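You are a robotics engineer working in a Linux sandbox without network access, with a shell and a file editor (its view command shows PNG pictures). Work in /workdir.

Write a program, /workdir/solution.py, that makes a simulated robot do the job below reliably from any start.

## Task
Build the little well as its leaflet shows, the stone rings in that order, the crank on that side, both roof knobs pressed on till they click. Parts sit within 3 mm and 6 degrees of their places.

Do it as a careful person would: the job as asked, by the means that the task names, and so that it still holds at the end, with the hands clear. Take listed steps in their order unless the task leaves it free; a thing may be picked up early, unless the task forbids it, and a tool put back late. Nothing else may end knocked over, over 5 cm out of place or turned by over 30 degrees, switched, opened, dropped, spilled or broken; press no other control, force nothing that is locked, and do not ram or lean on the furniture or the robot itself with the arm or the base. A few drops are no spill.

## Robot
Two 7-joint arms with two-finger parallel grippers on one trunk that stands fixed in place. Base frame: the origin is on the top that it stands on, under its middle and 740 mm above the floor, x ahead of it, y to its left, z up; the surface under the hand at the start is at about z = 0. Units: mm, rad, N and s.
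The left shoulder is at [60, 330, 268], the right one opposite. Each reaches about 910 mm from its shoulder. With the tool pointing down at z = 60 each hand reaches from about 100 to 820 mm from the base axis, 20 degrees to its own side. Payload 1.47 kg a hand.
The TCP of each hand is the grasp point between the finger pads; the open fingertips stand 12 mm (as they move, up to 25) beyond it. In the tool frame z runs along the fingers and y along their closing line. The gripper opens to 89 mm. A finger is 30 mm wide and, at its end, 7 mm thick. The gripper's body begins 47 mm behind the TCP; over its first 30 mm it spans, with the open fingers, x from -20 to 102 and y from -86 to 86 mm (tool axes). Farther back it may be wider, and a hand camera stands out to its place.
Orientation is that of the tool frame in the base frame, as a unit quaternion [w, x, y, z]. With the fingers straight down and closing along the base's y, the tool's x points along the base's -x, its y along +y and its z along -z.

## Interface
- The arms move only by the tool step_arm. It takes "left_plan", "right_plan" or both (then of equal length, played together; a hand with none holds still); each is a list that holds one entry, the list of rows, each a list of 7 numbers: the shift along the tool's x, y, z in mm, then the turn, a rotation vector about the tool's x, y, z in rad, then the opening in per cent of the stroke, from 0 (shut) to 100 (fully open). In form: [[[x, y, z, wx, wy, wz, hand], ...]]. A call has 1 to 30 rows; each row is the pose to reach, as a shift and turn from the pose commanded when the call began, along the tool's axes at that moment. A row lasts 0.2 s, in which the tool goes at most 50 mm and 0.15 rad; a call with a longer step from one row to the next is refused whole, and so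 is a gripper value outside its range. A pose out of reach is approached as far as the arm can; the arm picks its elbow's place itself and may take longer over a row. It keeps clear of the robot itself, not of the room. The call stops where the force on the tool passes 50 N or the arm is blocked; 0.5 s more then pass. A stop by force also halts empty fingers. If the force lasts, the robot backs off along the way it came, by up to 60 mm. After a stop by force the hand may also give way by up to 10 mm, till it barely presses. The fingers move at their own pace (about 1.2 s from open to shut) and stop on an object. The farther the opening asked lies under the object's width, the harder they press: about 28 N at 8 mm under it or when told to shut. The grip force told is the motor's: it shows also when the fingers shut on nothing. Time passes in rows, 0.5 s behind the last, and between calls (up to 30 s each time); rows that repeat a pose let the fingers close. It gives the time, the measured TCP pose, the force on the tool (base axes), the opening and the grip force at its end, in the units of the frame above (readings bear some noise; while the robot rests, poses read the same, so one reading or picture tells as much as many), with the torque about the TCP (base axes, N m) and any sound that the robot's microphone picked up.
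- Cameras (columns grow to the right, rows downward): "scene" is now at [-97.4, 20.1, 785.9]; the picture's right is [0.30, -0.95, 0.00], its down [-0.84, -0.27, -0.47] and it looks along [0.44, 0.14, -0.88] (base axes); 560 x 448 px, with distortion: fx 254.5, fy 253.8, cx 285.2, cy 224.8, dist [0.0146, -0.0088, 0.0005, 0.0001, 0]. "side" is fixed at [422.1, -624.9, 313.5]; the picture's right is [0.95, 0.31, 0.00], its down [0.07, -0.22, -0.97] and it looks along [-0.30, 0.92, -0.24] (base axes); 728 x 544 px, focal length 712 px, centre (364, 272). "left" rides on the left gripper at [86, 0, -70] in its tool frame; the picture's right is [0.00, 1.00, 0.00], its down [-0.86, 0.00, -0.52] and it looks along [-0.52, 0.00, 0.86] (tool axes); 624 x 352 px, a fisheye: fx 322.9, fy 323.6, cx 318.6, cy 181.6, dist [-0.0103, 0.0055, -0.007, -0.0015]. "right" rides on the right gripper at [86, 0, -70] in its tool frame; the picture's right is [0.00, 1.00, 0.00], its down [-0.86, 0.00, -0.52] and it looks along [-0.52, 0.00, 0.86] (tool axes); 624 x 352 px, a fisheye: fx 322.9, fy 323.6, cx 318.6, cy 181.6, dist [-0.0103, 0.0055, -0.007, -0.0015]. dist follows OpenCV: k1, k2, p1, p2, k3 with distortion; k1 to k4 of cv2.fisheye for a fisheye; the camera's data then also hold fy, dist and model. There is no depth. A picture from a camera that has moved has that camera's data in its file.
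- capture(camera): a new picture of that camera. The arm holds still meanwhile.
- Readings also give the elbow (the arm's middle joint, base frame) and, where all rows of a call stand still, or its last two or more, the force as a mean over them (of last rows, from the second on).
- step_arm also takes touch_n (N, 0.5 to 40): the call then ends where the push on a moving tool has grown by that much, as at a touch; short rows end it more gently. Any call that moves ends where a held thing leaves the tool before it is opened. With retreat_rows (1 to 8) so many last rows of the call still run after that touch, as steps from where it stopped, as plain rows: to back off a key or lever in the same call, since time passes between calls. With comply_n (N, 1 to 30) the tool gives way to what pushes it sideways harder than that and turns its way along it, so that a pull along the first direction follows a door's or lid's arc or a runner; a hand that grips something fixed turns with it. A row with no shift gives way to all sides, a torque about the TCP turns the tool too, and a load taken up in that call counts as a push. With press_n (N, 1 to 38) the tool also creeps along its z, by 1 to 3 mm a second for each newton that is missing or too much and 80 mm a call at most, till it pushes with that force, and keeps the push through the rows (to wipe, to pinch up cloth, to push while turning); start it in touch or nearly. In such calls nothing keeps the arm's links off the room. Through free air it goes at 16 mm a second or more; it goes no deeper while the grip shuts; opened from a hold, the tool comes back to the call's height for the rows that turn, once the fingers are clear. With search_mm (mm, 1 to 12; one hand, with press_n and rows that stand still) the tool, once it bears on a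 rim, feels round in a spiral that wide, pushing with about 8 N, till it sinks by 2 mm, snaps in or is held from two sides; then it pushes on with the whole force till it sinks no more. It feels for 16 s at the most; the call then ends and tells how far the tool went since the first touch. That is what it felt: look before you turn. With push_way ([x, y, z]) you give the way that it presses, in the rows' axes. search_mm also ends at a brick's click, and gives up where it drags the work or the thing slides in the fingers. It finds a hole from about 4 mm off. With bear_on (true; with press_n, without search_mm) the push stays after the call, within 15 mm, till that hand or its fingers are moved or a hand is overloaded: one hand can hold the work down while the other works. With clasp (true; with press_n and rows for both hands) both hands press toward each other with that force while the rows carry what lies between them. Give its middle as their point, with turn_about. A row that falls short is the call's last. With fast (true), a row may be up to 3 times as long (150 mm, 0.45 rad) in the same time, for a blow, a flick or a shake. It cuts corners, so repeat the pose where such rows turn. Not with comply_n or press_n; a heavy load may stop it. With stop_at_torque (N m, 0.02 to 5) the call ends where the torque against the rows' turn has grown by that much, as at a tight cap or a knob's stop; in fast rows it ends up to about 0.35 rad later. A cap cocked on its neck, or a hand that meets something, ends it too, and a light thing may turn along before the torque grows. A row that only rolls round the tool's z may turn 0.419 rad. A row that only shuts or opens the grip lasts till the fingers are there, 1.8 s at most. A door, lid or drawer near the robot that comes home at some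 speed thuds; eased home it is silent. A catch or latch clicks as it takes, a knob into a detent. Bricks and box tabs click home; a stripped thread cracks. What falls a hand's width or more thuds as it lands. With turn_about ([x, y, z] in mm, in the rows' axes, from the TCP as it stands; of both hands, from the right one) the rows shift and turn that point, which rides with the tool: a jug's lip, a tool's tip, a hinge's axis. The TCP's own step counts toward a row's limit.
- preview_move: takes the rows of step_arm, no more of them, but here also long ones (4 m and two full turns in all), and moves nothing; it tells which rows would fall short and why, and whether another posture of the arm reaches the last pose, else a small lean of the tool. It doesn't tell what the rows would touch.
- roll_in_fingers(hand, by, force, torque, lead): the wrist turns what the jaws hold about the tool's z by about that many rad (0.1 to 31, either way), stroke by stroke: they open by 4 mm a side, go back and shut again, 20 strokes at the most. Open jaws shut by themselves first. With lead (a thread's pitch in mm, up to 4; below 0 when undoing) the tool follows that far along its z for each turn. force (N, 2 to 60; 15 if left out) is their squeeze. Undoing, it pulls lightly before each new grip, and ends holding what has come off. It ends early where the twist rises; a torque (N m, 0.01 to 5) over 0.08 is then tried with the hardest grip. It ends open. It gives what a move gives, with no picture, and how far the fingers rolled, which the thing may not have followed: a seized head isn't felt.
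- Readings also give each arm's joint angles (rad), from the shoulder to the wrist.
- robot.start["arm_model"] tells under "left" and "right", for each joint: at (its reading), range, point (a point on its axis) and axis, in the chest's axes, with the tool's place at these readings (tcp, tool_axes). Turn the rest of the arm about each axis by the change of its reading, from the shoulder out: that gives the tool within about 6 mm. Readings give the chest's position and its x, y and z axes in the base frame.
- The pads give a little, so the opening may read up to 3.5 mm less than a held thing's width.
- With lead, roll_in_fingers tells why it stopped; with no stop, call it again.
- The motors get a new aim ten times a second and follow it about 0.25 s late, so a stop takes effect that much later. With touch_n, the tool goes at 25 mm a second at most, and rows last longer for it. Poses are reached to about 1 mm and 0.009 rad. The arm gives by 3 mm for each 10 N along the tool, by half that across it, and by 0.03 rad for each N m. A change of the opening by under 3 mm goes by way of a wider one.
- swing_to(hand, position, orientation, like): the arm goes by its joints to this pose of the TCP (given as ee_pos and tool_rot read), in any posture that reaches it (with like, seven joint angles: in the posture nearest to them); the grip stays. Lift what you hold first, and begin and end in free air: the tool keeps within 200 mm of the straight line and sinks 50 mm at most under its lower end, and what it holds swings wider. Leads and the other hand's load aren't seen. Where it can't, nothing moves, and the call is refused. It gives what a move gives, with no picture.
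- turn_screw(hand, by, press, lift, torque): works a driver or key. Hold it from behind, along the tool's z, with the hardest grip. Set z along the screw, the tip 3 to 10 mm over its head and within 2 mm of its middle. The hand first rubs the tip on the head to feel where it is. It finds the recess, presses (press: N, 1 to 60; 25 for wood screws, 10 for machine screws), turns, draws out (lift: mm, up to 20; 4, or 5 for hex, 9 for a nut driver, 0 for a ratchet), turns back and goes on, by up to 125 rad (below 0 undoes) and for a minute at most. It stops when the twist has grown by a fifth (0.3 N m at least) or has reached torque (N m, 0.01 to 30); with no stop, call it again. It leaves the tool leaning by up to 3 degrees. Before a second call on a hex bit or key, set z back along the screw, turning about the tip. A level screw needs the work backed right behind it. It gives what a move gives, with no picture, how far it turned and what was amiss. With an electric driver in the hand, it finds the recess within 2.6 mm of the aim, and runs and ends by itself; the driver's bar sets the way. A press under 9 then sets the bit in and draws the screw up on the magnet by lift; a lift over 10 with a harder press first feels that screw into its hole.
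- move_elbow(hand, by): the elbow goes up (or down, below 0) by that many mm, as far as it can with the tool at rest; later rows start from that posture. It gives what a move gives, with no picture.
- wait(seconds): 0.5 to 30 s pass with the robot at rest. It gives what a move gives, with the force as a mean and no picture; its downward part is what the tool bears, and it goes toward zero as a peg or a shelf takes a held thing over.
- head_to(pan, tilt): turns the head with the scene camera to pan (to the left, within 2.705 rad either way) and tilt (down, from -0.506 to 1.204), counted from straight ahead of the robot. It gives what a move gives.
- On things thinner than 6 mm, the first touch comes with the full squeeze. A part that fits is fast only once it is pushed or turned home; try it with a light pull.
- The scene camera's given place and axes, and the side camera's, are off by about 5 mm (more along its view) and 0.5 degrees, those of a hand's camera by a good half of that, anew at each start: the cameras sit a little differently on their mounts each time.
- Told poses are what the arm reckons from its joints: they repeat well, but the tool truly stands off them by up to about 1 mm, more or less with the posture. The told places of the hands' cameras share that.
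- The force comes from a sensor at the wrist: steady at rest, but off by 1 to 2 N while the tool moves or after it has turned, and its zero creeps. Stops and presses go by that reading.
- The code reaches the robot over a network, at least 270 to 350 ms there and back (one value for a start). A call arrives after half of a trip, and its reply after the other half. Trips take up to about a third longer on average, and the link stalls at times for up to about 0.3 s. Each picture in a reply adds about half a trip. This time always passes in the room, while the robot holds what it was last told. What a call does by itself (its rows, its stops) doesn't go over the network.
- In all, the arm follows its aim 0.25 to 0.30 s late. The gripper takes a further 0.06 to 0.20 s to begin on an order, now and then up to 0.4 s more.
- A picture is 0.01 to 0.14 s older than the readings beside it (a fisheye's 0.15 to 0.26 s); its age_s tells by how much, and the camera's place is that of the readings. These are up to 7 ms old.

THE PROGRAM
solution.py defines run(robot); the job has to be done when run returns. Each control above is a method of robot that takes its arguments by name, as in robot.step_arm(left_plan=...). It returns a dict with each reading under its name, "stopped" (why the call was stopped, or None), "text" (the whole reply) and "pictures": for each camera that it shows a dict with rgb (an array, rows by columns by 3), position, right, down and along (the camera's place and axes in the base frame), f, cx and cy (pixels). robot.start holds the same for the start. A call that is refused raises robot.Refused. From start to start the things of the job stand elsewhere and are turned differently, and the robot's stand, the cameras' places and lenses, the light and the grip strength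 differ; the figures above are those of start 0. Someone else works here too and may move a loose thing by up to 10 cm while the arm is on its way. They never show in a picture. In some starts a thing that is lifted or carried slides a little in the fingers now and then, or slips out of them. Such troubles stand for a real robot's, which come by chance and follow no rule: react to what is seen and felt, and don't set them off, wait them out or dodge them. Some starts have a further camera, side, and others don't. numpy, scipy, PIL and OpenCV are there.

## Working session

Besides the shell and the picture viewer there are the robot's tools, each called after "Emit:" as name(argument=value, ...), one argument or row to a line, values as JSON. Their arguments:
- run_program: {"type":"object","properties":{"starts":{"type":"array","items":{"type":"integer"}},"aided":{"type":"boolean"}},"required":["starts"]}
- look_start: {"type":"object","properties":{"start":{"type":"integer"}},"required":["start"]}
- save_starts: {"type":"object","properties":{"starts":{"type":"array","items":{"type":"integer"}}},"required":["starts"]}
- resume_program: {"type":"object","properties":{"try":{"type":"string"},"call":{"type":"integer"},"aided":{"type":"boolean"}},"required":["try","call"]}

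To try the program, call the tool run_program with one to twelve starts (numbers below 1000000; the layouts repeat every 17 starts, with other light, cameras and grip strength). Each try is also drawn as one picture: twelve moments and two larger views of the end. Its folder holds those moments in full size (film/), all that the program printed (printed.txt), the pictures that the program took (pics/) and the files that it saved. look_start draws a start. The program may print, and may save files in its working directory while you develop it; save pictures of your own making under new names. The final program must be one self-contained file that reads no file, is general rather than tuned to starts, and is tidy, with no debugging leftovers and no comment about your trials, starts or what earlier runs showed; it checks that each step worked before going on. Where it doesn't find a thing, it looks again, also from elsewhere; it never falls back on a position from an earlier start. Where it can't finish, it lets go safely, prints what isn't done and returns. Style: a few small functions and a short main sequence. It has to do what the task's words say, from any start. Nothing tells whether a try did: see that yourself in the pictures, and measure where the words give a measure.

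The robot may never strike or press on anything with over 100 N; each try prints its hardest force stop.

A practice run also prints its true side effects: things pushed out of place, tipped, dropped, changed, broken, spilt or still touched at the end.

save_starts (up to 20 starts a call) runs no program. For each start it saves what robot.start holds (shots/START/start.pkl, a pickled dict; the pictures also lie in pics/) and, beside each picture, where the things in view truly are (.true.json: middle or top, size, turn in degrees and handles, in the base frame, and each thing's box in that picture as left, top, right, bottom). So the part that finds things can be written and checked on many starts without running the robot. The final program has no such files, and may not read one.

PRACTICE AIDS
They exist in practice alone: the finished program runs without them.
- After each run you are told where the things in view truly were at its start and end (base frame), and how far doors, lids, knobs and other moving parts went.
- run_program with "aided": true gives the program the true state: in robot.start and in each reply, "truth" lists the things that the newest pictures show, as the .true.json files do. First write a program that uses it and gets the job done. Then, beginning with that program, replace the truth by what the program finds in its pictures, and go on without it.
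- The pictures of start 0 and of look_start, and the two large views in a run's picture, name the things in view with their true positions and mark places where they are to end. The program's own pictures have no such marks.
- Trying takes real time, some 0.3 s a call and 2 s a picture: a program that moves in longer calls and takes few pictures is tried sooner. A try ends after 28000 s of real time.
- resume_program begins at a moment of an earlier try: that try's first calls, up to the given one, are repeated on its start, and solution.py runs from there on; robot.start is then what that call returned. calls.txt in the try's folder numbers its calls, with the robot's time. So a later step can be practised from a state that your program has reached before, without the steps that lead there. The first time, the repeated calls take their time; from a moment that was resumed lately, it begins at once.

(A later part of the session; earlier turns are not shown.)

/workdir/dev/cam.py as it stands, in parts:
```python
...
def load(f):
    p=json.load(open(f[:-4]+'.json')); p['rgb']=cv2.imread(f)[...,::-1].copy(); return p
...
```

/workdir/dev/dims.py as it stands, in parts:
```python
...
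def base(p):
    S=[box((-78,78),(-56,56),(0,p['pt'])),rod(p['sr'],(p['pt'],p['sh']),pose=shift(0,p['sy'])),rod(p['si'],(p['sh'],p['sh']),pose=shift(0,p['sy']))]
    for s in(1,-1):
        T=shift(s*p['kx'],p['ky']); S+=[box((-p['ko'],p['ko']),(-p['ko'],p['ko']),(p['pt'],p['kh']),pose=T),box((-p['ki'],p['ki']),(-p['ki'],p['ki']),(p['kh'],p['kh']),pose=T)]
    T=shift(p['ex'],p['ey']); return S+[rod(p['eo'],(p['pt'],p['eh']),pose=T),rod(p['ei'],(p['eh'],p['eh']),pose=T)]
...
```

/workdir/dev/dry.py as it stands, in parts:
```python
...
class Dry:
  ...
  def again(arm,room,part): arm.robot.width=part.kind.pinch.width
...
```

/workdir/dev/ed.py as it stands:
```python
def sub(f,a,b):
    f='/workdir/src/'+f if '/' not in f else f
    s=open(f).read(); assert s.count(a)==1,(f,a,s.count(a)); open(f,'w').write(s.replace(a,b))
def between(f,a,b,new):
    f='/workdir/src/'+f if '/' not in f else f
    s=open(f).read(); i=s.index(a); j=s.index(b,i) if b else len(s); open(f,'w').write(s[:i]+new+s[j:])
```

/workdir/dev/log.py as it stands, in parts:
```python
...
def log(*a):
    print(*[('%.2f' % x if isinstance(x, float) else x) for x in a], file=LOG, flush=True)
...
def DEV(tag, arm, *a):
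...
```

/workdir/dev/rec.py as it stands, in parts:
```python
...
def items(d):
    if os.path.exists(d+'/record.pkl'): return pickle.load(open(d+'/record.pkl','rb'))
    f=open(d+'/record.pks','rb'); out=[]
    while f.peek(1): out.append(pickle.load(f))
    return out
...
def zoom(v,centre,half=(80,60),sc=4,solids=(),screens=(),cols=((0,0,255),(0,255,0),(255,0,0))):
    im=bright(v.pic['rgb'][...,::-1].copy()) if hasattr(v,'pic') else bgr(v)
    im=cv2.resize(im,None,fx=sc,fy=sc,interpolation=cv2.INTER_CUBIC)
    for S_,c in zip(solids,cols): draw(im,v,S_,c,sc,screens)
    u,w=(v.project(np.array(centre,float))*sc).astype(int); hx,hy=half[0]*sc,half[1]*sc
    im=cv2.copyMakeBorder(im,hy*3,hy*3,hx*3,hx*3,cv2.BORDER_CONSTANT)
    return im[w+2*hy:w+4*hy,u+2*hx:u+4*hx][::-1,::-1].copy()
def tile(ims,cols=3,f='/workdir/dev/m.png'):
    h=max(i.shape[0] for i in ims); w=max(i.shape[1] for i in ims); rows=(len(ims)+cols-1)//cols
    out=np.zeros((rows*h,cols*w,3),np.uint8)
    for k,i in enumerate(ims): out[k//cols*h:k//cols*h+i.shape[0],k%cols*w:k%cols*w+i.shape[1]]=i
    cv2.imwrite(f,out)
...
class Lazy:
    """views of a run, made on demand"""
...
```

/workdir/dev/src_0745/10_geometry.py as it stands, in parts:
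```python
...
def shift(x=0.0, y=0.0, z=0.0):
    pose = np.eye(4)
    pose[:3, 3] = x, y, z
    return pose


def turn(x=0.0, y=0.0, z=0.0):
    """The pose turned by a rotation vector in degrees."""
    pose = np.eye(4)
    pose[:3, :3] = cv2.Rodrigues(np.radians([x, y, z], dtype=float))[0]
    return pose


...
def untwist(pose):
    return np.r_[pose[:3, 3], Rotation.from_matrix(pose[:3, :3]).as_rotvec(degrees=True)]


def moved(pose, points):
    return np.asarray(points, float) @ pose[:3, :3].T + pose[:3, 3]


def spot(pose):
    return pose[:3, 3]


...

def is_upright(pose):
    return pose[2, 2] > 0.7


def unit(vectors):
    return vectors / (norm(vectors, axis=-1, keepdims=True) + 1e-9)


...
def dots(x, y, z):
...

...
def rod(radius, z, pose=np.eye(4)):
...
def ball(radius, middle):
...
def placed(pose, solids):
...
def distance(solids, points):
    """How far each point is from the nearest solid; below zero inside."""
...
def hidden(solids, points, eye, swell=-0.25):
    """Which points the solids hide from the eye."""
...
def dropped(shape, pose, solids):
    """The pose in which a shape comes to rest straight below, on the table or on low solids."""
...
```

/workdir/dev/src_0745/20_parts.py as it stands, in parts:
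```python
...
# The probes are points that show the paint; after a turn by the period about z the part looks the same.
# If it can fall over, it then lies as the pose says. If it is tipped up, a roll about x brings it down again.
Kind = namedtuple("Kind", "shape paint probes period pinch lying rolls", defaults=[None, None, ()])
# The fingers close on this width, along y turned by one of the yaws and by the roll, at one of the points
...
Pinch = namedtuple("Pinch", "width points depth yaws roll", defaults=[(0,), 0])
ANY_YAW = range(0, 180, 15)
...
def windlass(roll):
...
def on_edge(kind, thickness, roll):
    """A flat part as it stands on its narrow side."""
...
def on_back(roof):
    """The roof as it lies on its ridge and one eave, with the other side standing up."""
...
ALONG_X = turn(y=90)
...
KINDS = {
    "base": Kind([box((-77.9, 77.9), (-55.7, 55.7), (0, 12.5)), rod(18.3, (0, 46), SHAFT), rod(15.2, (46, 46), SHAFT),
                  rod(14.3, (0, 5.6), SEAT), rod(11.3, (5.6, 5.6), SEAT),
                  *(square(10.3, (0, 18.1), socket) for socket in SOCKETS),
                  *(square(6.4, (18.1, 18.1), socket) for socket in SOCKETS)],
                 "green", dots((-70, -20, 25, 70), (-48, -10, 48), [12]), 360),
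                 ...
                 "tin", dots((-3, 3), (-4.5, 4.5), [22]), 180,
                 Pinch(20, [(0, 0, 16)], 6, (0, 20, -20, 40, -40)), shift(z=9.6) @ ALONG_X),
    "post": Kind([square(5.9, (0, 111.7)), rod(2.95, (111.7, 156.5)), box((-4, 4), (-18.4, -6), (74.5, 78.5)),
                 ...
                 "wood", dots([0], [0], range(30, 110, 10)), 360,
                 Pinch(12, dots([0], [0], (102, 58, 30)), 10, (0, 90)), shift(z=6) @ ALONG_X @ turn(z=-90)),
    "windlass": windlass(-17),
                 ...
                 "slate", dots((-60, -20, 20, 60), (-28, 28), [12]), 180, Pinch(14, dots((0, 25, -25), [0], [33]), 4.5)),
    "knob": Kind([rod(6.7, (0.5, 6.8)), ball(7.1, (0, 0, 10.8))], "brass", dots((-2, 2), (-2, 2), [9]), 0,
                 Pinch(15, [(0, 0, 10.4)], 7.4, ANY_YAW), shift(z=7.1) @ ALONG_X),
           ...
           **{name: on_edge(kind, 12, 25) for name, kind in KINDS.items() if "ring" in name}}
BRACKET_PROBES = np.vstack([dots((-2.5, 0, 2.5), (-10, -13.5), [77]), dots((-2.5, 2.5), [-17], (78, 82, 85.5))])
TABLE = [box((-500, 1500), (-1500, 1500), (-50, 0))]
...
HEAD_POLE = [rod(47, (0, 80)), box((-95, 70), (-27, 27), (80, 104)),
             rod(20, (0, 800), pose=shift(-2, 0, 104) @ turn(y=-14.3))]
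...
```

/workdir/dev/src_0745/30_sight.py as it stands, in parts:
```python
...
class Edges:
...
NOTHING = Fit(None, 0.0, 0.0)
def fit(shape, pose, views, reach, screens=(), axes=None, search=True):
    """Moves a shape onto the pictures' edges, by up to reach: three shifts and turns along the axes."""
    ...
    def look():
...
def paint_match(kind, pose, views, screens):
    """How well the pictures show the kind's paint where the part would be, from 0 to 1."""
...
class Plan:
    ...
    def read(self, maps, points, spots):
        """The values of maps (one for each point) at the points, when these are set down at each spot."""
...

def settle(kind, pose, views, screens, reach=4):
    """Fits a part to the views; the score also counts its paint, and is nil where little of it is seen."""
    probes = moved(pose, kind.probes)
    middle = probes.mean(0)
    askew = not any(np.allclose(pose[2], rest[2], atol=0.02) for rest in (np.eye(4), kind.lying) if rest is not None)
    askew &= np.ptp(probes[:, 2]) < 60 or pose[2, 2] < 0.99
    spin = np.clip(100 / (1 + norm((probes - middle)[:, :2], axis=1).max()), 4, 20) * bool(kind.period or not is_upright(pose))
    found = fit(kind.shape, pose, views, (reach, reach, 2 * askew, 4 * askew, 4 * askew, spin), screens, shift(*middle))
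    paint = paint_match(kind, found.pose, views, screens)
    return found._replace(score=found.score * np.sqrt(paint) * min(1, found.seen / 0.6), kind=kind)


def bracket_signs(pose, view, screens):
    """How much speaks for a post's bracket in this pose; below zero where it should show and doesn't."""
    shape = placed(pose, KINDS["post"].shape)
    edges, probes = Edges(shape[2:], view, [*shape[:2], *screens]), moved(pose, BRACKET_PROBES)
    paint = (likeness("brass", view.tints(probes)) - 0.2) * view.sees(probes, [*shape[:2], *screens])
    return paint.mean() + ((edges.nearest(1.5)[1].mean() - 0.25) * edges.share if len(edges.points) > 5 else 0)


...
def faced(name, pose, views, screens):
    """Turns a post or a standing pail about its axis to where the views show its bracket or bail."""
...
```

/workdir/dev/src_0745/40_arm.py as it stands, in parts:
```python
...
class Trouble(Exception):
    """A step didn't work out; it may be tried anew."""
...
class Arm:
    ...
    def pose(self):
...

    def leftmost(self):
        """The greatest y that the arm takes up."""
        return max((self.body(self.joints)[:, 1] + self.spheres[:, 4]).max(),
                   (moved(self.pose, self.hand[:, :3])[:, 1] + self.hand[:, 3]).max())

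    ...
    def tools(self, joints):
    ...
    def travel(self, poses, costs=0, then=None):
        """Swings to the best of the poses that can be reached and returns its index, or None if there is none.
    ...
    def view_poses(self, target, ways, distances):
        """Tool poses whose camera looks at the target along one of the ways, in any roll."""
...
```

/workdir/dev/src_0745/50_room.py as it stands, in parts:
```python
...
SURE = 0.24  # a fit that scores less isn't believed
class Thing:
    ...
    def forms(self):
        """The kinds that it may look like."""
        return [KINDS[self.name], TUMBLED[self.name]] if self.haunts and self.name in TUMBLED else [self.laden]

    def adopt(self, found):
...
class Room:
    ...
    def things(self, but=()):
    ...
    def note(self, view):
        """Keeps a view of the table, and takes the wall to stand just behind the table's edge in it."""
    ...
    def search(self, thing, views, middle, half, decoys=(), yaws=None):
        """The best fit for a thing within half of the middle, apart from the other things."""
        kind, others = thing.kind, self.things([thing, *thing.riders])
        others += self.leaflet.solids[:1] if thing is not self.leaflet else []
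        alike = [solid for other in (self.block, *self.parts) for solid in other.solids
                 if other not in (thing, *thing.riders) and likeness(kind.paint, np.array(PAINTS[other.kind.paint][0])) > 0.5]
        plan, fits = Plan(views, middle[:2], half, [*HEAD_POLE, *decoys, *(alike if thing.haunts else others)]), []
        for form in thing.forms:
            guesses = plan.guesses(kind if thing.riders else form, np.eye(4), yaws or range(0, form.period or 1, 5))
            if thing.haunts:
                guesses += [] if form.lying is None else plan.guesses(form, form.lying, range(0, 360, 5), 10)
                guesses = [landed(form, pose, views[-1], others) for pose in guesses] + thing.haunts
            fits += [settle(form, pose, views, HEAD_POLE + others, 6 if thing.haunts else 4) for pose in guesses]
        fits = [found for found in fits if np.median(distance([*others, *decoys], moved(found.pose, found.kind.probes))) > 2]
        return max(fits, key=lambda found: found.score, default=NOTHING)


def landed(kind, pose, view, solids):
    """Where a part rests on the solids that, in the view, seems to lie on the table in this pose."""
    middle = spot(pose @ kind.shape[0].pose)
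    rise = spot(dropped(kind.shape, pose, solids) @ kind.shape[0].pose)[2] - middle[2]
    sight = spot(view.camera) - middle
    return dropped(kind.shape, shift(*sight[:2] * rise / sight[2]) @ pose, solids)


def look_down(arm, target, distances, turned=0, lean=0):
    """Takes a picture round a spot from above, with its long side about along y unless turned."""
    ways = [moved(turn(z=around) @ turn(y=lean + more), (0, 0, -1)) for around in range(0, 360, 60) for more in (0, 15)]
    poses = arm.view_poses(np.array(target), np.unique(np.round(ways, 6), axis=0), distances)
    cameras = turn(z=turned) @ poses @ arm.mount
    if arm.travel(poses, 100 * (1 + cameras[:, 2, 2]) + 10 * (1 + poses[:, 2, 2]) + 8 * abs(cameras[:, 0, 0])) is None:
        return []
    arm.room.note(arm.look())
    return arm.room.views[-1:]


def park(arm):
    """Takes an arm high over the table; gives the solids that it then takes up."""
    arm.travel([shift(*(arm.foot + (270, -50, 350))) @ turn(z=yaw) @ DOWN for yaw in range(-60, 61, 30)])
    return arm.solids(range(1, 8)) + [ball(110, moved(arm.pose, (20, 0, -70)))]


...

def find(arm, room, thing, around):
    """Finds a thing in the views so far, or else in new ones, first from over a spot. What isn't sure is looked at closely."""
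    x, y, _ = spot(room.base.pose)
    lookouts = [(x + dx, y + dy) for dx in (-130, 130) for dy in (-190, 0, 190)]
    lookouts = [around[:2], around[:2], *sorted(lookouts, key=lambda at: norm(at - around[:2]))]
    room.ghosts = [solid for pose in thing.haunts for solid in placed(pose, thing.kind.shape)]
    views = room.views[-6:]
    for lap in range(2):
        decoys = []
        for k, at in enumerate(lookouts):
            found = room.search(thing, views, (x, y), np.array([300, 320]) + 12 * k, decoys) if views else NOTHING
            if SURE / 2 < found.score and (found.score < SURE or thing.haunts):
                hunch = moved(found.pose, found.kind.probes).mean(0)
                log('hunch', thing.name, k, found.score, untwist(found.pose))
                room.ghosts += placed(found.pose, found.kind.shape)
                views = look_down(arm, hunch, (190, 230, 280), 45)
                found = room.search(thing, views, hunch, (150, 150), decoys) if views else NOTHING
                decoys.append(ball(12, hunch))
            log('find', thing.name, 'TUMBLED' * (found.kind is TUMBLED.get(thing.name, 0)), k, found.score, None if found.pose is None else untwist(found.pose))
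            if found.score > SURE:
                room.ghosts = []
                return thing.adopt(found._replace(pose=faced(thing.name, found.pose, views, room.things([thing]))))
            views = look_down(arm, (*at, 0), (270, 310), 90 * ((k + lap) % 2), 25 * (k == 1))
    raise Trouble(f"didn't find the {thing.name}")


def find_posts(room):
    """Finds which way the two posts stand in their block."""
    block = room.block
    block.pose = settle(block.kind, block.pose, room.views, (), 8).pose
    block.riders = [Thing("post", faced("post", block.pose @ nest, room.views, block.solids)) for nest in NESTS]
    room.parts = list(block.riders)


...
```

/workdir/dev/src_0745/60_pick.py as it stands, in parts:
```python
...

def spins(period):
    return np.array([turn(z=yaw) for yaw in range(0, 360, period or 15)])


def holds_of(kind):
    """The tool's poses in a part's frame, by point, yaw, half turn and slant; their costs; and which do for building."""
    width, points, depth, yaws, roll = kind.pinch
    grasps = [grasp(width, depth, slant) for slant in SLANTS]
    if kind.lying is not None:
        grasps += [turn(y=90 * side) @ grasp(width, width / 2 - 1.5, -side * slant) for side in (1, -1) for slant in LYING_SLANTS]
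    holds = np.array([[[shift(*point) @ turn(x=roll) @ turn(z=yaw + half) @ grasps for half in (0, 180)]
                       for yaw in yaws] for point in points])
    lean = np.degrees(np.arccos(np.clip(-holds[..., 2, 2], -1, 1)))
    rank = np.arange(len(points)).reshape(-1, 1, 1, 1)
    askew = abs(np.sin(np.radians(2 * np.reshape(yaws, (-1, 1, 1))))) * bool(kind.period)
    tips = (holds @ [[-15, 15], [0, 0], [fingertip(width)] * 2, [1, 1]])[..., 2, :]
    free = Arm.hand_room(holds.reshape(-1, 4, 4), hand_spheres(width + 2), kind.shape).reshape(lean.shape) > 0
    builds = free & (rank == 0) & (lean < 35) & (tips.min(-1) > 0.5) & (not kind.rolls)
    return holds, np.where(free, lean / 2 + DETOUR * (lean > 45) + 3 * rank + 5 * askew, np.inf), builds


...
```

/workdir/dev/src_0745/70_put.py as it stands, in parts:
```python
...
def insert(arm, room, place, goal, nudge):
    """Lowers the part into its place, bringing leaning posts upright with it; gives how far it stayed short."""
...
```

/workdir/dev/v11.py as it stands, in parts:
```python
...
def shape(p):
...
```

```bash
cd /workdir/dev && cat y6.py y7.py | head -70; python3 -c "
import pickle,collections
L=pickle.load(open('lying.pkl','rb'))
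print(len(L)); print(L[0])
for l in L:
    if l[3]<200: print(l[0],l[1],l[2],round(l[3]),l[4],l[5]['centre'],l[5]['yaw'],l[5]['tilt'])
" | head -120
```

```text
from rec import *
# collect views of lying knobs / pails with truth
out=[]
for d in sorted(glob.glob('/workdir/runs/025*')):
    run=d.split('/')[-1]; prev=None
    for k,v in enumerate(every(run)):
        for t in v.truth or []:
            if t['name'] in('roof knob','toy pail') and t['tilt']>45 and v.sees(np.array([t['centre']],float))[0]:
                far=norm(spot(v.camera)-t['centre']); held=norm(spot(v.tool)-t['centre'])<35 and t['centre'][2]>25
                out.append((run,k,t['name'],far,held,t))
pickle.dump(out,open('lying.pkl','wb'))
import collections
print(collections.Counter((r[4:],n,'held' if h else 'near' if f<140 else 'mid' if f<215 else 'far') for r,k,n,f,h,t in out)); print(out[0][-1])
from rec import *
L=pickle.load(open('lying.pkl','rb')); ims=[]; cache={}
seen=set()
for run,k,n,far,held,t in L:
    key=(run,tuple(np.round(np.array(t['centre'])/15)),'near' if far<140 else 'mid')
    if n!='roof knob' or held or far>215 or key in seen: continue
    seen.add(key)
    if run not in cache: cache={run:Lazy(run)}
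    v=cache[run][k]; h=int(far<140)*14+22; im=zoom(v,t['centre'],(h,h),7 if h==22 else 4); im=cv2.resize(im,(260,260)); cv2.putText(im,'%s/%d %.0f'%(run[-2:],k,far),(5,20),0,0.6,(0,255,255),2); ims.append(im)
print(len(ims)); tile(ims[:28],7)
353
('025_start69', 95, 'roof knob', np.float64(264.25254221730944), np.False_, {'name': 'roof knob', 'centre': [361.0, 700.0, 7.0], 'size': [15.0, 15.0, 18.0], 'yaw': 68.0, 'tilt': 116, 'foot_top_z': [-6.0, 21.0]})
025_start72 109 roof knob 191 False [294.0, 23.0, 7.0] -117.0 87
025_start72 110 roof knob 195 False [294.0, 23.0, 7.0] -117.0 87
025_start72 111 roof knob 172 False [294.0, 23.0, 7.0] -117.0 87
025_start72 112 roof knob 123 False [294.0, 23.0, 7.0] -117.0 87
025_start72 113 roof knob 125 False [293.0, 23.0, 7.0] -128.0 86
025_start72 116 roof knob 184 False [292.0, 22.0, 7.0] -133.0 87
025_start72 117 roof knob 195 False [292.0, 22.0, 7.0] -133.0 87
025_start72 118 roof knob 130 False [292.0, 22.0, 7.0] -133.0 87
025_start72 119 roof knob 130 False [292.0, 21.0, 7.0] -132.0 87
025_start72 120 roof knob 130 True [292.0, 22.0, 79.0] -132.0 87
025_start72 121 roof knob 130 True [292.0, 22.0, 79.0] -132.0 87
025_start72 122 roof knob 130 True [292.0, 22.0, 79.0] -132.0 87
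025_start72 123 roof knob 130 True [292.0, 22.0, 79.0] -132.0 87
025_start72 124 roof knob 130 True [292.0, 22.0, 79.0] -132.0 87
025_start72 125 roof knob 130 True [292.0, 22.0, 79.0] -132.0 87
025_start72 128 roof knob 183 False [336.0, -67.0, 7.0] -70.0 84
025_start72 129 roof knob 127 False [336.0, -67.0, 7.0] -70.0 84
025_start72 130 roof knob 127 False [335.0, -67.0, 8.0] 45.0 90
025_start72 131 roof knob 128 True [302.0, 55.0, 195.0] 26.0 90
025_start72 132 roof knob 128 True [302.0, 235.0, 195.0] 23.0 90
025_start72 133 roof knob 128 True [304.0, 145.0, 178.0] 8.0 90
025_start72 134 roof knob 128 True [304.0, 145.0, 192.0] 10.0 90
025_start72 135 roof knob 128 True [303.0, 146.0, 178.0] 26.0 90
025_start72 136 roof knob 127 True [303.0, 147.0, 193.0] 27.0 90
025_start72 137 roof knob 127 True [305.0, 146.0, 178.0] 12.0 90
025_start72 138 roof knob 128 True [304.0, 147.0, 192.0] 15.0 90
025_start72 139 roof knob 128 True [303.0, 146.0, 177.0] 63.0 90
025_start72 140 roof knob 127 True [303.0, 146.0, 193.0] -48.0 90
025_start72 141 roof knob 128 True [304.0, 145.0, 178.0] -66.0 90
025_start72 142 roof knob 128 True [303.0, 146.0, 192.0] -60.0 89
025_start72 143 roof knob 128 True [304.0, 147.0, 177.0] -24.0 90
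025_start72 144 roof knob 127 True [303.0, 148.0, 193.0] -24.0 90
025_start72 145 roof knob 128 True [306.0, 146.0, 178.0] -70.0 89
025_start72 146 roof knob 127 True [305.0, 146.0, 192.0] -71.0 89
025_start72 147 roof knob 128 True [303.0, 145.0, 178.0] -96.0 90
025_start72 148 roof knob 127 True [303.0, 146.0, 193.0] -97.0 90
025_start72 149 roof knob 127 True [305.0, 145.0, 178.0] -89.0 90
025_start72 150 roof knob 128 True [304.0, 145.0, 193.0] -77.0 89
025_start72 151 roof knob 127 True [303.0, 146.0, 177.0] -76.0 89
025_start72 152 roof knob 128 True [302.0, 147.0, 193.0] -78.0 89
025_start72 153 roof knob 127 True [305.0, 148.0, 178.0] -92.0 90
025_start72 154 roof knob 127 True [304.0, 148.0, 193.0] -92.0 90
025_start76 110 roof knob 138 False [423.0, -105.0, 7.0] 49.0 85
025_start76 112 roof knob 190 False [423.0, -105.0, 7.0] 49.0 85
025_start76 113 roof knob 135 False [423.0, -105.0, 7.0] 49.0 85
025_start76 114 roof knob 136 False [424.0, -103.0, 7.0] 64.0 86
025_start76 115 roof knob 138 True [312.0, 238.0, 193.0] 84.0 84
025_start76 116 roof knob 138 True [312.0, 58.0, 192.0] 84.0 84
025_start76 117 roof knob 138 True [310.0, 147.0, 177.0] 84.0 84
025_start76 118 roof knob 138 True [310.0, 147.0, 191.0] 84.0 84
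025_start76 119 roof knob 138 True [310.0, 148.0, 177.0] 85.0 84
025_start76 120 roof knob 139 True [310.0, 148.0, 190.0] 85.0 84
025_start76 121 roof knob 138 True [310.0, 148.0, 178.0] 84.0 84
025_start76 122 roof knob 138 True [309.0, 148.0, 192.0] 84.0 84
025_start76 123 roof knob 138 True [310.0, 148.0, 178.0] 85.0 84
025_start76 124 roof knob 138 True [309.0, 148.0, 191.0] 85.0 84
025_start76 125 roof knob 138 True [309.0, 149.0, 178.0] 84.0 84
025_start76 126 roof knob 138 True [308.0, 149.0, 191.0] 84.0 84
025_start76 127 roof knob 138 True [308.0, 147.0, 178.0] 84.0 84
025_start76 128 roof knob 138 True [308.0, 147.0, 192.0] 84.0 84
025_start76 129 roof knob 138 True [307.0, 148.0, 178.0] 84.0 84
025_start76 130 roof knob 138 True [307.0, 149.0, 192.0] 84.0 84
025_start76 131 roof knob 138 True [310.0, 148.0, 178.0] 84.0 84
025_start76 132 roof knob 138 True [310.0, 148.0, 192.0] 84.0 84
025_start76 133 roof knob 138 True [308.0, 149.0, 178.0] 84.0 84
025_start76 134 roof knob 138 True [307.0, 149.0, 191.0] 84.0 84
025_start76 135 roof knob 138 True [310.0, 147.0, 178.0] 84.0 84
025_start76 136 roof knob 139 True [309.0, 148.0, 191.0] 75.0 83
025_start76 137 roof knob 139 True [309.0, 147.0, 178.0] 75.0 83
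025_start76 138 roof knob 139 True [308.0, 147.0, 191.0] 75.0 83
025_start76 139 roof knob 139 True [310.0, 149.0, 178.0] 76.0 83
025_start76 140 roof knob 138 True [309.0, 149.0, 192.0] 75.0 83
025_start76 141 roof knob 138 True [309.0, 149.0, 192.0] 75.0 83
025_start76 142 roof knob 193 False [268.0, -40.0, 7.0] 62.0 85
025_start76 143 roof knob 135 False [268.0, -40.0, 7.0] 62.0 85
025_start76 144 roof knob 136 False [269.0, -40.0, 7.0] 66.0 85
025_start76 145 roof knob 137 True [303.0, 59.0, 193.0] -102.0 83
025_start76 146 roof knob 137 True [303.0, 239.0, 193.0] -102.0 83
025_start76 147 roof knob 137 True [304.0, 148.0, 178.0] -101.0 83
025_start76 148 roof knob 137 True [303.0, 148.0, 192.0] -101.0 83
025_start76 149 roof knob 137 True [303.0, 147.0, 178.0] -102.0 83
025_start76 150 roof knob 137 True [303.0, 148.0, 192.0] -102.0 83
025_start76 151 roof knob 137 True [305.0, 147.0, 178.0] -101.0 83
025_start76 152 roof knob 137 True [305.0, 148.0, 192.0] -101.0 83
025_start76 153 roof knob 137 True [302.0, 148.0, 178.0] -102.0 82
025_start76 154 roof knob 137 True [301.0, 148.0, 192.0] -102.0 82
025_start76 155 roof knob 137 True [304.0, 147.0, 178.0] -101.0 83
025_start76 156 roof knob 137 True [303.0, 148.0, 192.0] -101.0 83
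025_start76 157 roof knob 137 True [304.0, 149.0, 178.0] -102.0 82
025_start76 158 roof knob 138 True [303.0, 149.0, 191.0] -102.0 82
025_start76 159 roof knob 137 True [305.0, 147.0, 178.0] -101.0 82
025_start76 160 roof knob 137 True [305.0, 148.0, 192.0] -101.0 82
025_start76 161 roof knob 137 True [303.0, 147.0, 178.0] -101.0 82
025_start76 162 roof knob 137 True [302.0, 147.0, 192.0] -101.0 82
025_start76 163 roof knob 137 True [305.0, 146.0, 178.0] -101.0 82
025_start76 164 roof knob 137 True [305.0, 147.0, 192.0] -101.0 82
025_start76 165 roof knob 137 True [302.0, 149.0, 178.0] -101.0 83
025_start76 166 roof knob 137 True [302.0, 149.0, 192.0] -101.0 83
025_start76 167 roof knob 137 True [304.0, 149.0, 178.0] -101.0 82
025_start76 168 roof knob 137 True [304.0, 149.0, 192.0] -101.0 82
025_start76 169 roof knob 137 True [303.0, 147.0, 178.0] -101.0 82
025_start76 170 roof knob 137 True [303.0, 147.0, 192.0] -101.0 82
025_start76 171 roof knob 137 True [303.0, 147.0, 192.0] -101.0 82
025_start76 172 roof knob 181 False [267.0, -39.0, 7.0] -143.0 85
025_start76 173 roof knob 131 False [267.0, -39.0, 7.0] -143.0 85
025_start76 174 roof knob 133 False [266.0, -38.0, 7.0] -129.0 84
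025_start76 175 roof knob 134 True [219.0, 130.0, 195.0] -174.0 85
025_start76 176 roof knob 133 True [394.0, 176.0, 195.0] -174.0 85
025_start76 177 roof knob 133 True [307.0, 151.0, 177.0] -174.0 85
025_start76 178 roof knob 133 True [306.0, 152.0, 192.0] -174.0 84
025_start76 179 roof knob 133 True [306.0, 152.0, 177.0] -173.0 85
025_start76 180 roof knob 134 True [305.0, 153.0, 192.0] -173.0 85
025_start76 181 roof knob 133 True [306.0, 151.0, 177.0] -174.0 85
025_start76 182 roof knob 133 True [306.0, 151.0, 192.0] -174.0 84
025_start76 183 roof knob 133 True [306.0, 153.0, 176.0] -174.0 85
025_start76 184 roof knob 133 True [305.0, 153.0, 192.0] -174.0 84
025_start76 185 roof knob 133 True [305.0, 151.0, 177.0] -173.0 85
025_start76 186 roof knob 133 True [304.0, 152.0, 192.0] -173.0 85
```

```bash
cd /workdir/dev && export OMP_NUM_THREADS=1 OPENBLAS_NUM_THREADS=1 && cat > z1.py <<'E'
from rec import *
L=pickle.load(open('lying.pkl','rb')); ims=[]
want={'025_start72':[112,118,129,130,131,135,139,141,145,153],'025_start76':[110,113,114,115,144,145,174,175]}
for run,ks in want.items():
    Z=Lazy(run)
    for k in ks:
        t=[l[5] for l in L if l[0]==run and l[1]==k and l[2]=='roof knob'][0]
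        v=Z[k]; im=zoom(v,t['centre'],(34,34),4); cv2.putText(im,'%s/%d y%.0f'%(run[-2:],k,t['yaw']),(5,20),0,0.6,(0,255,255),2); ims.append(im)
tile(ims,6)
E
python3 z1.py
```

```text
(no output)
```

View /workdir/dev/m.png

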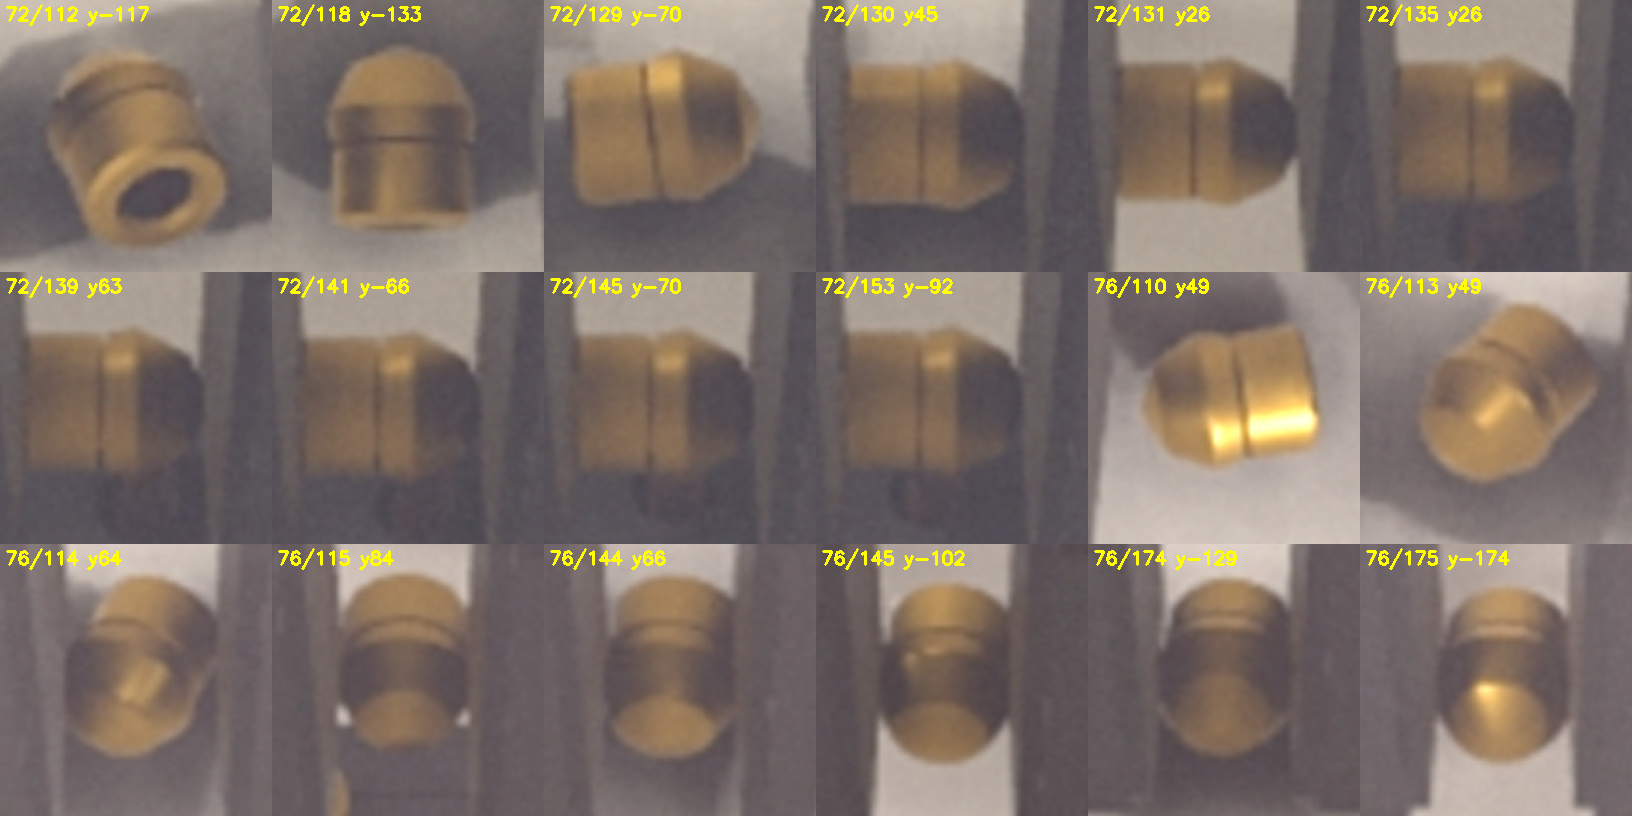

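```bash
cd /workdir && cat > /tmp/e1.py <<'E'
import sys; sys.path.insert(0,'dev')
from ed import *
# ---- parts
sub('20_parts.py','''# If it can fall over, it then lies as the pose says. If it is tipped up, a roll about x brings it down again.
Kind = namedtuple("Kind", "shape paint probes period pinch lying rolls", defaults=[None, None, ()])''',
'''# If it can fall over, it then lies in one of these poses. If it is tipped up, a roll about x brings it down again.
Kind = namedtuple("Kind", "shape paint probes period pinch lying rolls", defaults=[None, (), ()])''')
sub('20_parts.py','''(0, 20, -20, 40, -40)), shift(z=9.6) @ ALONG_X),''','''(0, 20, -20, 40, -40)), [shift(z=9.6) @ ALONG_X]),''')
sub('20_parts.py','''10, (0, 90)), shift(z=6) @ ALONG_X @ turn(z=-90)),''','''10, (0, 90)), [shift(z=6) @ ALONG_X @ turn(z=-90)]),''')
between('20_parts.py','''    "knob": Kind(''','BRACKET_PROBES','''    "knob": Kind([rod(7.2, (7.8, 11.1)), rod(6.7, (0.5, 7.8)), ball(6.8, (0, 0, 11.1)), rod(3.6, (0.5, 0.5))],
                 "brass", dots((-2, 2), (-2, 2), [9]), 0, Pinch(15, [(0, 0, 10.4)], 7.4, ANY_YAW),
                 [shift(z=6.7) @ turn(y=86), shift(z=11.4) @ turn(y=116)]),
}
TUMBLED = {"windlass": [windlass(roll) for roll in (197, 50, 90, 130, 270)],
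           "beam": [on_edge(KINDS["beam"], 10, 42)], "roof": [on_back(KINDS["roof"])],
           **{name: [on_edge(kind, 12, 25)] for name, kind in KINDS.items() if "ring" in name}}
''')
# ---- geometry
sub('10_geometry.py','''def is_upright(pose):
    return pose[2, 2] > 0.7
''','''def tilt(pose):
    return np.degrees(np.arccos(np.clip(pose[..., 2, 2], -1, 1)))


def is_upright(pose):
    return tilt(pose) < 45
''')
# ---- sight
between('30_sight.py','def settle(','def bracket_signs','''def settle(kind, pose, views, screens, reach=4, sway=0):
    """Fits a part to the views; the score also counts its paint, and is nil where little of it is seen.

    A part that doesn't simply rest on the table may also rise, sink and tilt by the sway."""
    probes = moved(pose, kind.probes)
    middle = probes.mean(0)
    sway *= not any(np.allclose(pose[2], rest[2], atol=0.02) for rest in (np.eye(4), *kind.lying))
    spin = np.clip(100 / (1 + norm((probes - middle)[:, :2], axis=1).max()), 4, 20) * bool(kind.period or tilt(pose) > 3)
    found = fit(kind.shape, pose, views, (reach, reach, sway, 2 * sway, 2 * sway, spin), screens, shift(*middle))
    paint = paint_match(kind, found.pose, views, screens)
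    return found._replace(score=found.score * np.sqrt(paint) * min(1, found.seen / 0.6), kind=kind)


''')
# ---- arm
sub('40_arm.py','''    def leftmost(self):''','''    def over(self, tools, rise):
        """The poses raised by so much. Close to its column the arm can rise only if it goes outward too."""
        outward, poses = (tools[..., :3, 3] - self.foot) * (1, 1, 0), np.array(tools)
        slope = np.maximum(122 - norm(outward, axis=-1, keepdims=True), 0) / 70
        poses[..., :3, 3] += rise * (slope * unit(outward) + (0, 0, 1))
        return poses

    def leftmost(self):''')
# ---- room
sub('50_room.py','''        return [KINDS[self.name], TUMBLED[self.name]] if self.haunts and self.name in TUMBLED else [self.laden]
''','''        return [KINDS[self.name], *TUMBLED.get(self.name, [])] if self.haunts and not self.riders else [self.laden]

    def lose(self):
        """Gives up its pose, so that it is looked for anew."""
        self.haunts, self.pose = [*self.haunts[-3:], self.pose], None
''')
between('50_room.py','''        for form in thing.forms:''','def landed','''        for form in thing.forms[:2]:
            guesses = plan.guesses(kind if thing.riders else form, np.eye(4), yaws or range(0, form.period or 1, 5))
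            if thing.haunts:
                guesses += plan.guesses(form, form.lying[0], range(0, 360, 5), 10) if form.lying else []
                guesses = [landed(form, pose, views[-1], others) for pose in guesses] + thing.haunts
            fits += [settle(form, pose, views, HEAD_POLE + others, *((6, 2) if thing.haunts else ())) for pose in guesses]
        fits = [found for found in fits if np.median(distance([*others, *decoys], moved(found.pose, found.kind.probes))) > 2]
        return max(fits, key=lambda found: found.score, default=NOTHING)


''')
between('50_room.py','def look_down','def park','''def postures_like(thing, found, solids):
    """The forms and poses that a fallen thing may have where one fit has it."""
    axis = found.pose[:, 2] if found.kind.lying else found.pose[:, 0]
    along = shift(*spot(found.pose @ found.kind.shape[0].pose)[:2]) @ turn(z=np.angle(axis[:2] @ (1, 1j), deg=True))
    for form in thing.forms:
        yield form, found.pose
        for rest in (np.eye(4), *form.lying):
            for spin in spins(30 if max(form.shape[0].half) < 15 and (form.period or not is_upright(rest)) else 180):
                yield form, dropped(form.shape, along @ spin @ shift(*-spot(rest @ form.shape[0].pose)[:2]) @ rest, solids)


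def look_down(arm, target, distances, turned=0, lean=0, arounds=range(0, 360, 60)):
    """Takes a picture round a spot from above, with its long side about along y unless turned."""
    ways = [moved(turn(z=around) @ turn(y=lean + more), (0, 0, -1)) for around in arounds for more in (0, 15)]
    poses = arm.view_poses(np.array(target), np.unique(np.round(ways, 6), axis=0), distances)
    cameras = turn(z=turned) @ poses @ arm.mount
    costs = 100 * (1 + cameras[:, 2, 2]) + 10 * (1 + poses[:, 2, 2]) + 8 * abs(cameras[:, 0, 0]) * (not lean)
    covered = [hidden(arm.room.things(), np.array([target]) + (0, 0, 8), spot(pose @ arm.mount))[0] for pose in poses[::12]]
    if arm.travel(poses, costs + 30 * np.repeat(covered, 12) + norm(poses[:, :3, 3] - target, axis=1) / 15 * bool(lean)) is None:
        return []
    arm.room.note(arm.look())
    return arm.room.views[-1:]


''')
between('50_room.py','def find(','def find_posts','''def examine(arm, room, thing, hunch, decoys):
    """Looks closely at what may be the thing: from above and, if it may have fallen, from all round."""
    views = look_down(arm, hunch, (190, 230, 280), 45)
    found = room.search(thing, views, hunch, (150, 150), decoys) if views else NOTHING
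    log('above', found.score, None if found.pose is None else untwist(found.pose))
    if thing.haunts and not thing.riders and found.score > 0.75 * SURE:
        room.ghosts += placed(found.pose, found.kind.shape)
        for around in (0, 120, 240):
            views += look_down(arm, middle_of(found), (150, 190, 230), lean=32, arounds=around + np.array([-30, 0, 30]))
        others = room.things([thing])
        fits = [settle(form, pose, views, HEAD_POLE + others, 6, 4) for form, pose in postures_like(thing, found, others)]
        found = max(fits, key=lambda found: found.score)
        DEV('examined', arm, thing, views, found, fits)
    return found, views


def middle_of(found):
    return moved(found.pose, found.kind.probes).mean(0)


def find(arm, room, thing, around):
    """Finds a thing in the views so far, or else in new ones, first from over a spot. What isn't sure is looked at closely."""
    x, y, _ = spot(room.base.pose)
    lookouts = [(x + dx, y + dy) for dx in (-130, 130) for dy in (-190, 0, 190)]
    lookouts = [around[:2], around[:2], *sorted(lookouts, key=lambda at: norm(at - around[:2]))]
    room.ghosts = [solid for pose in thing.haunts for solid in placed(pose, thing.kind.shape)]
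    views = room.views[-1:] if thing.haunts else room.views[-6:]
    for lap in range(2):
        decoys = []
        for k, at in enumerate(lookouts):
            found = room.search(thing, views, (x, y), np.array([300, 320]) + 12 * k, decoys) if views else NOTHING
            if SURE / 2 < found.score and (found.score < SURE or thing.haunts):
                hunch = middle_of(found)
                log('hunch', thing.name, k, found.score, untwist(found.pose))
                room.ghosts += placed(found.pose, found.kind.shape)
                found, views = examine(arm, room, thing, hunch, decoys)
                decoys.append(ball(12, hunch))
            log('find', thing.name, [form is found.kind for form in thing.forms], k, found.score, None if found.pose is None else untwist(found.pose))
            if found.score > SURE:
                room.ghosts = []
                return thing.adopt(found._replace(pose=faced(thing.name, found.pose, views, room.things([thing]))))
            views = look_down(arm, (*at, 0), (270, 310), 90 * ((k + lap) % 2), 25 * (k == 1))
    raise Trouble(f"didn't find the {thing.name}")


''')
s=open('src/60_pick.py').read()
i=s.index('def spins(period)'); j=s.index('def holds_of')
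spins=s[i:j]; open('src/60_pick.py','w').write(s[:i]+s[j:])
sub('10_geometry.py','def moved(pose, points):',spins+'def moved(pose, points):')
E
python3 /tmp/e1.py && grep -n "lying\b" src/*.py
```

```text
src/20_parts.py:12:Kind = namedtuple("Kind", "shape paint probes period pinch lying rolls", defaults=[None, (), ()])
src/30_sight.py:237:    sway *= not any(np.allclose(pose[2], rest[2], atol=0.02) for rest in (np.eye(4), *kind.lying))
src/50_room.py:93:                guesses += plan.guesses(form, form.lying[0], range(0, 360, 5), 10) if form.lying else []
src/50_room.py:110:    axis = found.pose[:, 2] if found.kind.lying else found.pose[:, 0]
src/50_room.py:114:        for rest in (np.eye(4), *form.lying):
src/60_pick.py:20:    if kind.lying is not None:
src/70_put.py:181:    """Poses over the origin in which a held part can be let go, and their costs: on its foot, about to drop onto it, or lying."""
src/70_put.py:183:    tilts = {0: 0} if kind.lying is None else {0: 0, 90: 60, -90: 60}
src/70_put.py:184:    if kind.lying is not None and points[:, 2].max() < 40:
src/70_put.py:202:    lying = np.flatnonzero((abs(poses[:, 2, 2]) < 0.1) & np.isfinite(costs))
src/70_put.py:203:    if len(lying):
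src/70_put.py:205:        tools = [shift(*moved(pose, kind.pinch.points[0])) @ turn(z=heading(pose @ turn(y=-90))) @ slanted for pose in poses[lying]]
src/70_put.py:206:        costs[lying] += np.minimum(awkwardness(arm, room, part, np.array(tools)), 100)
```

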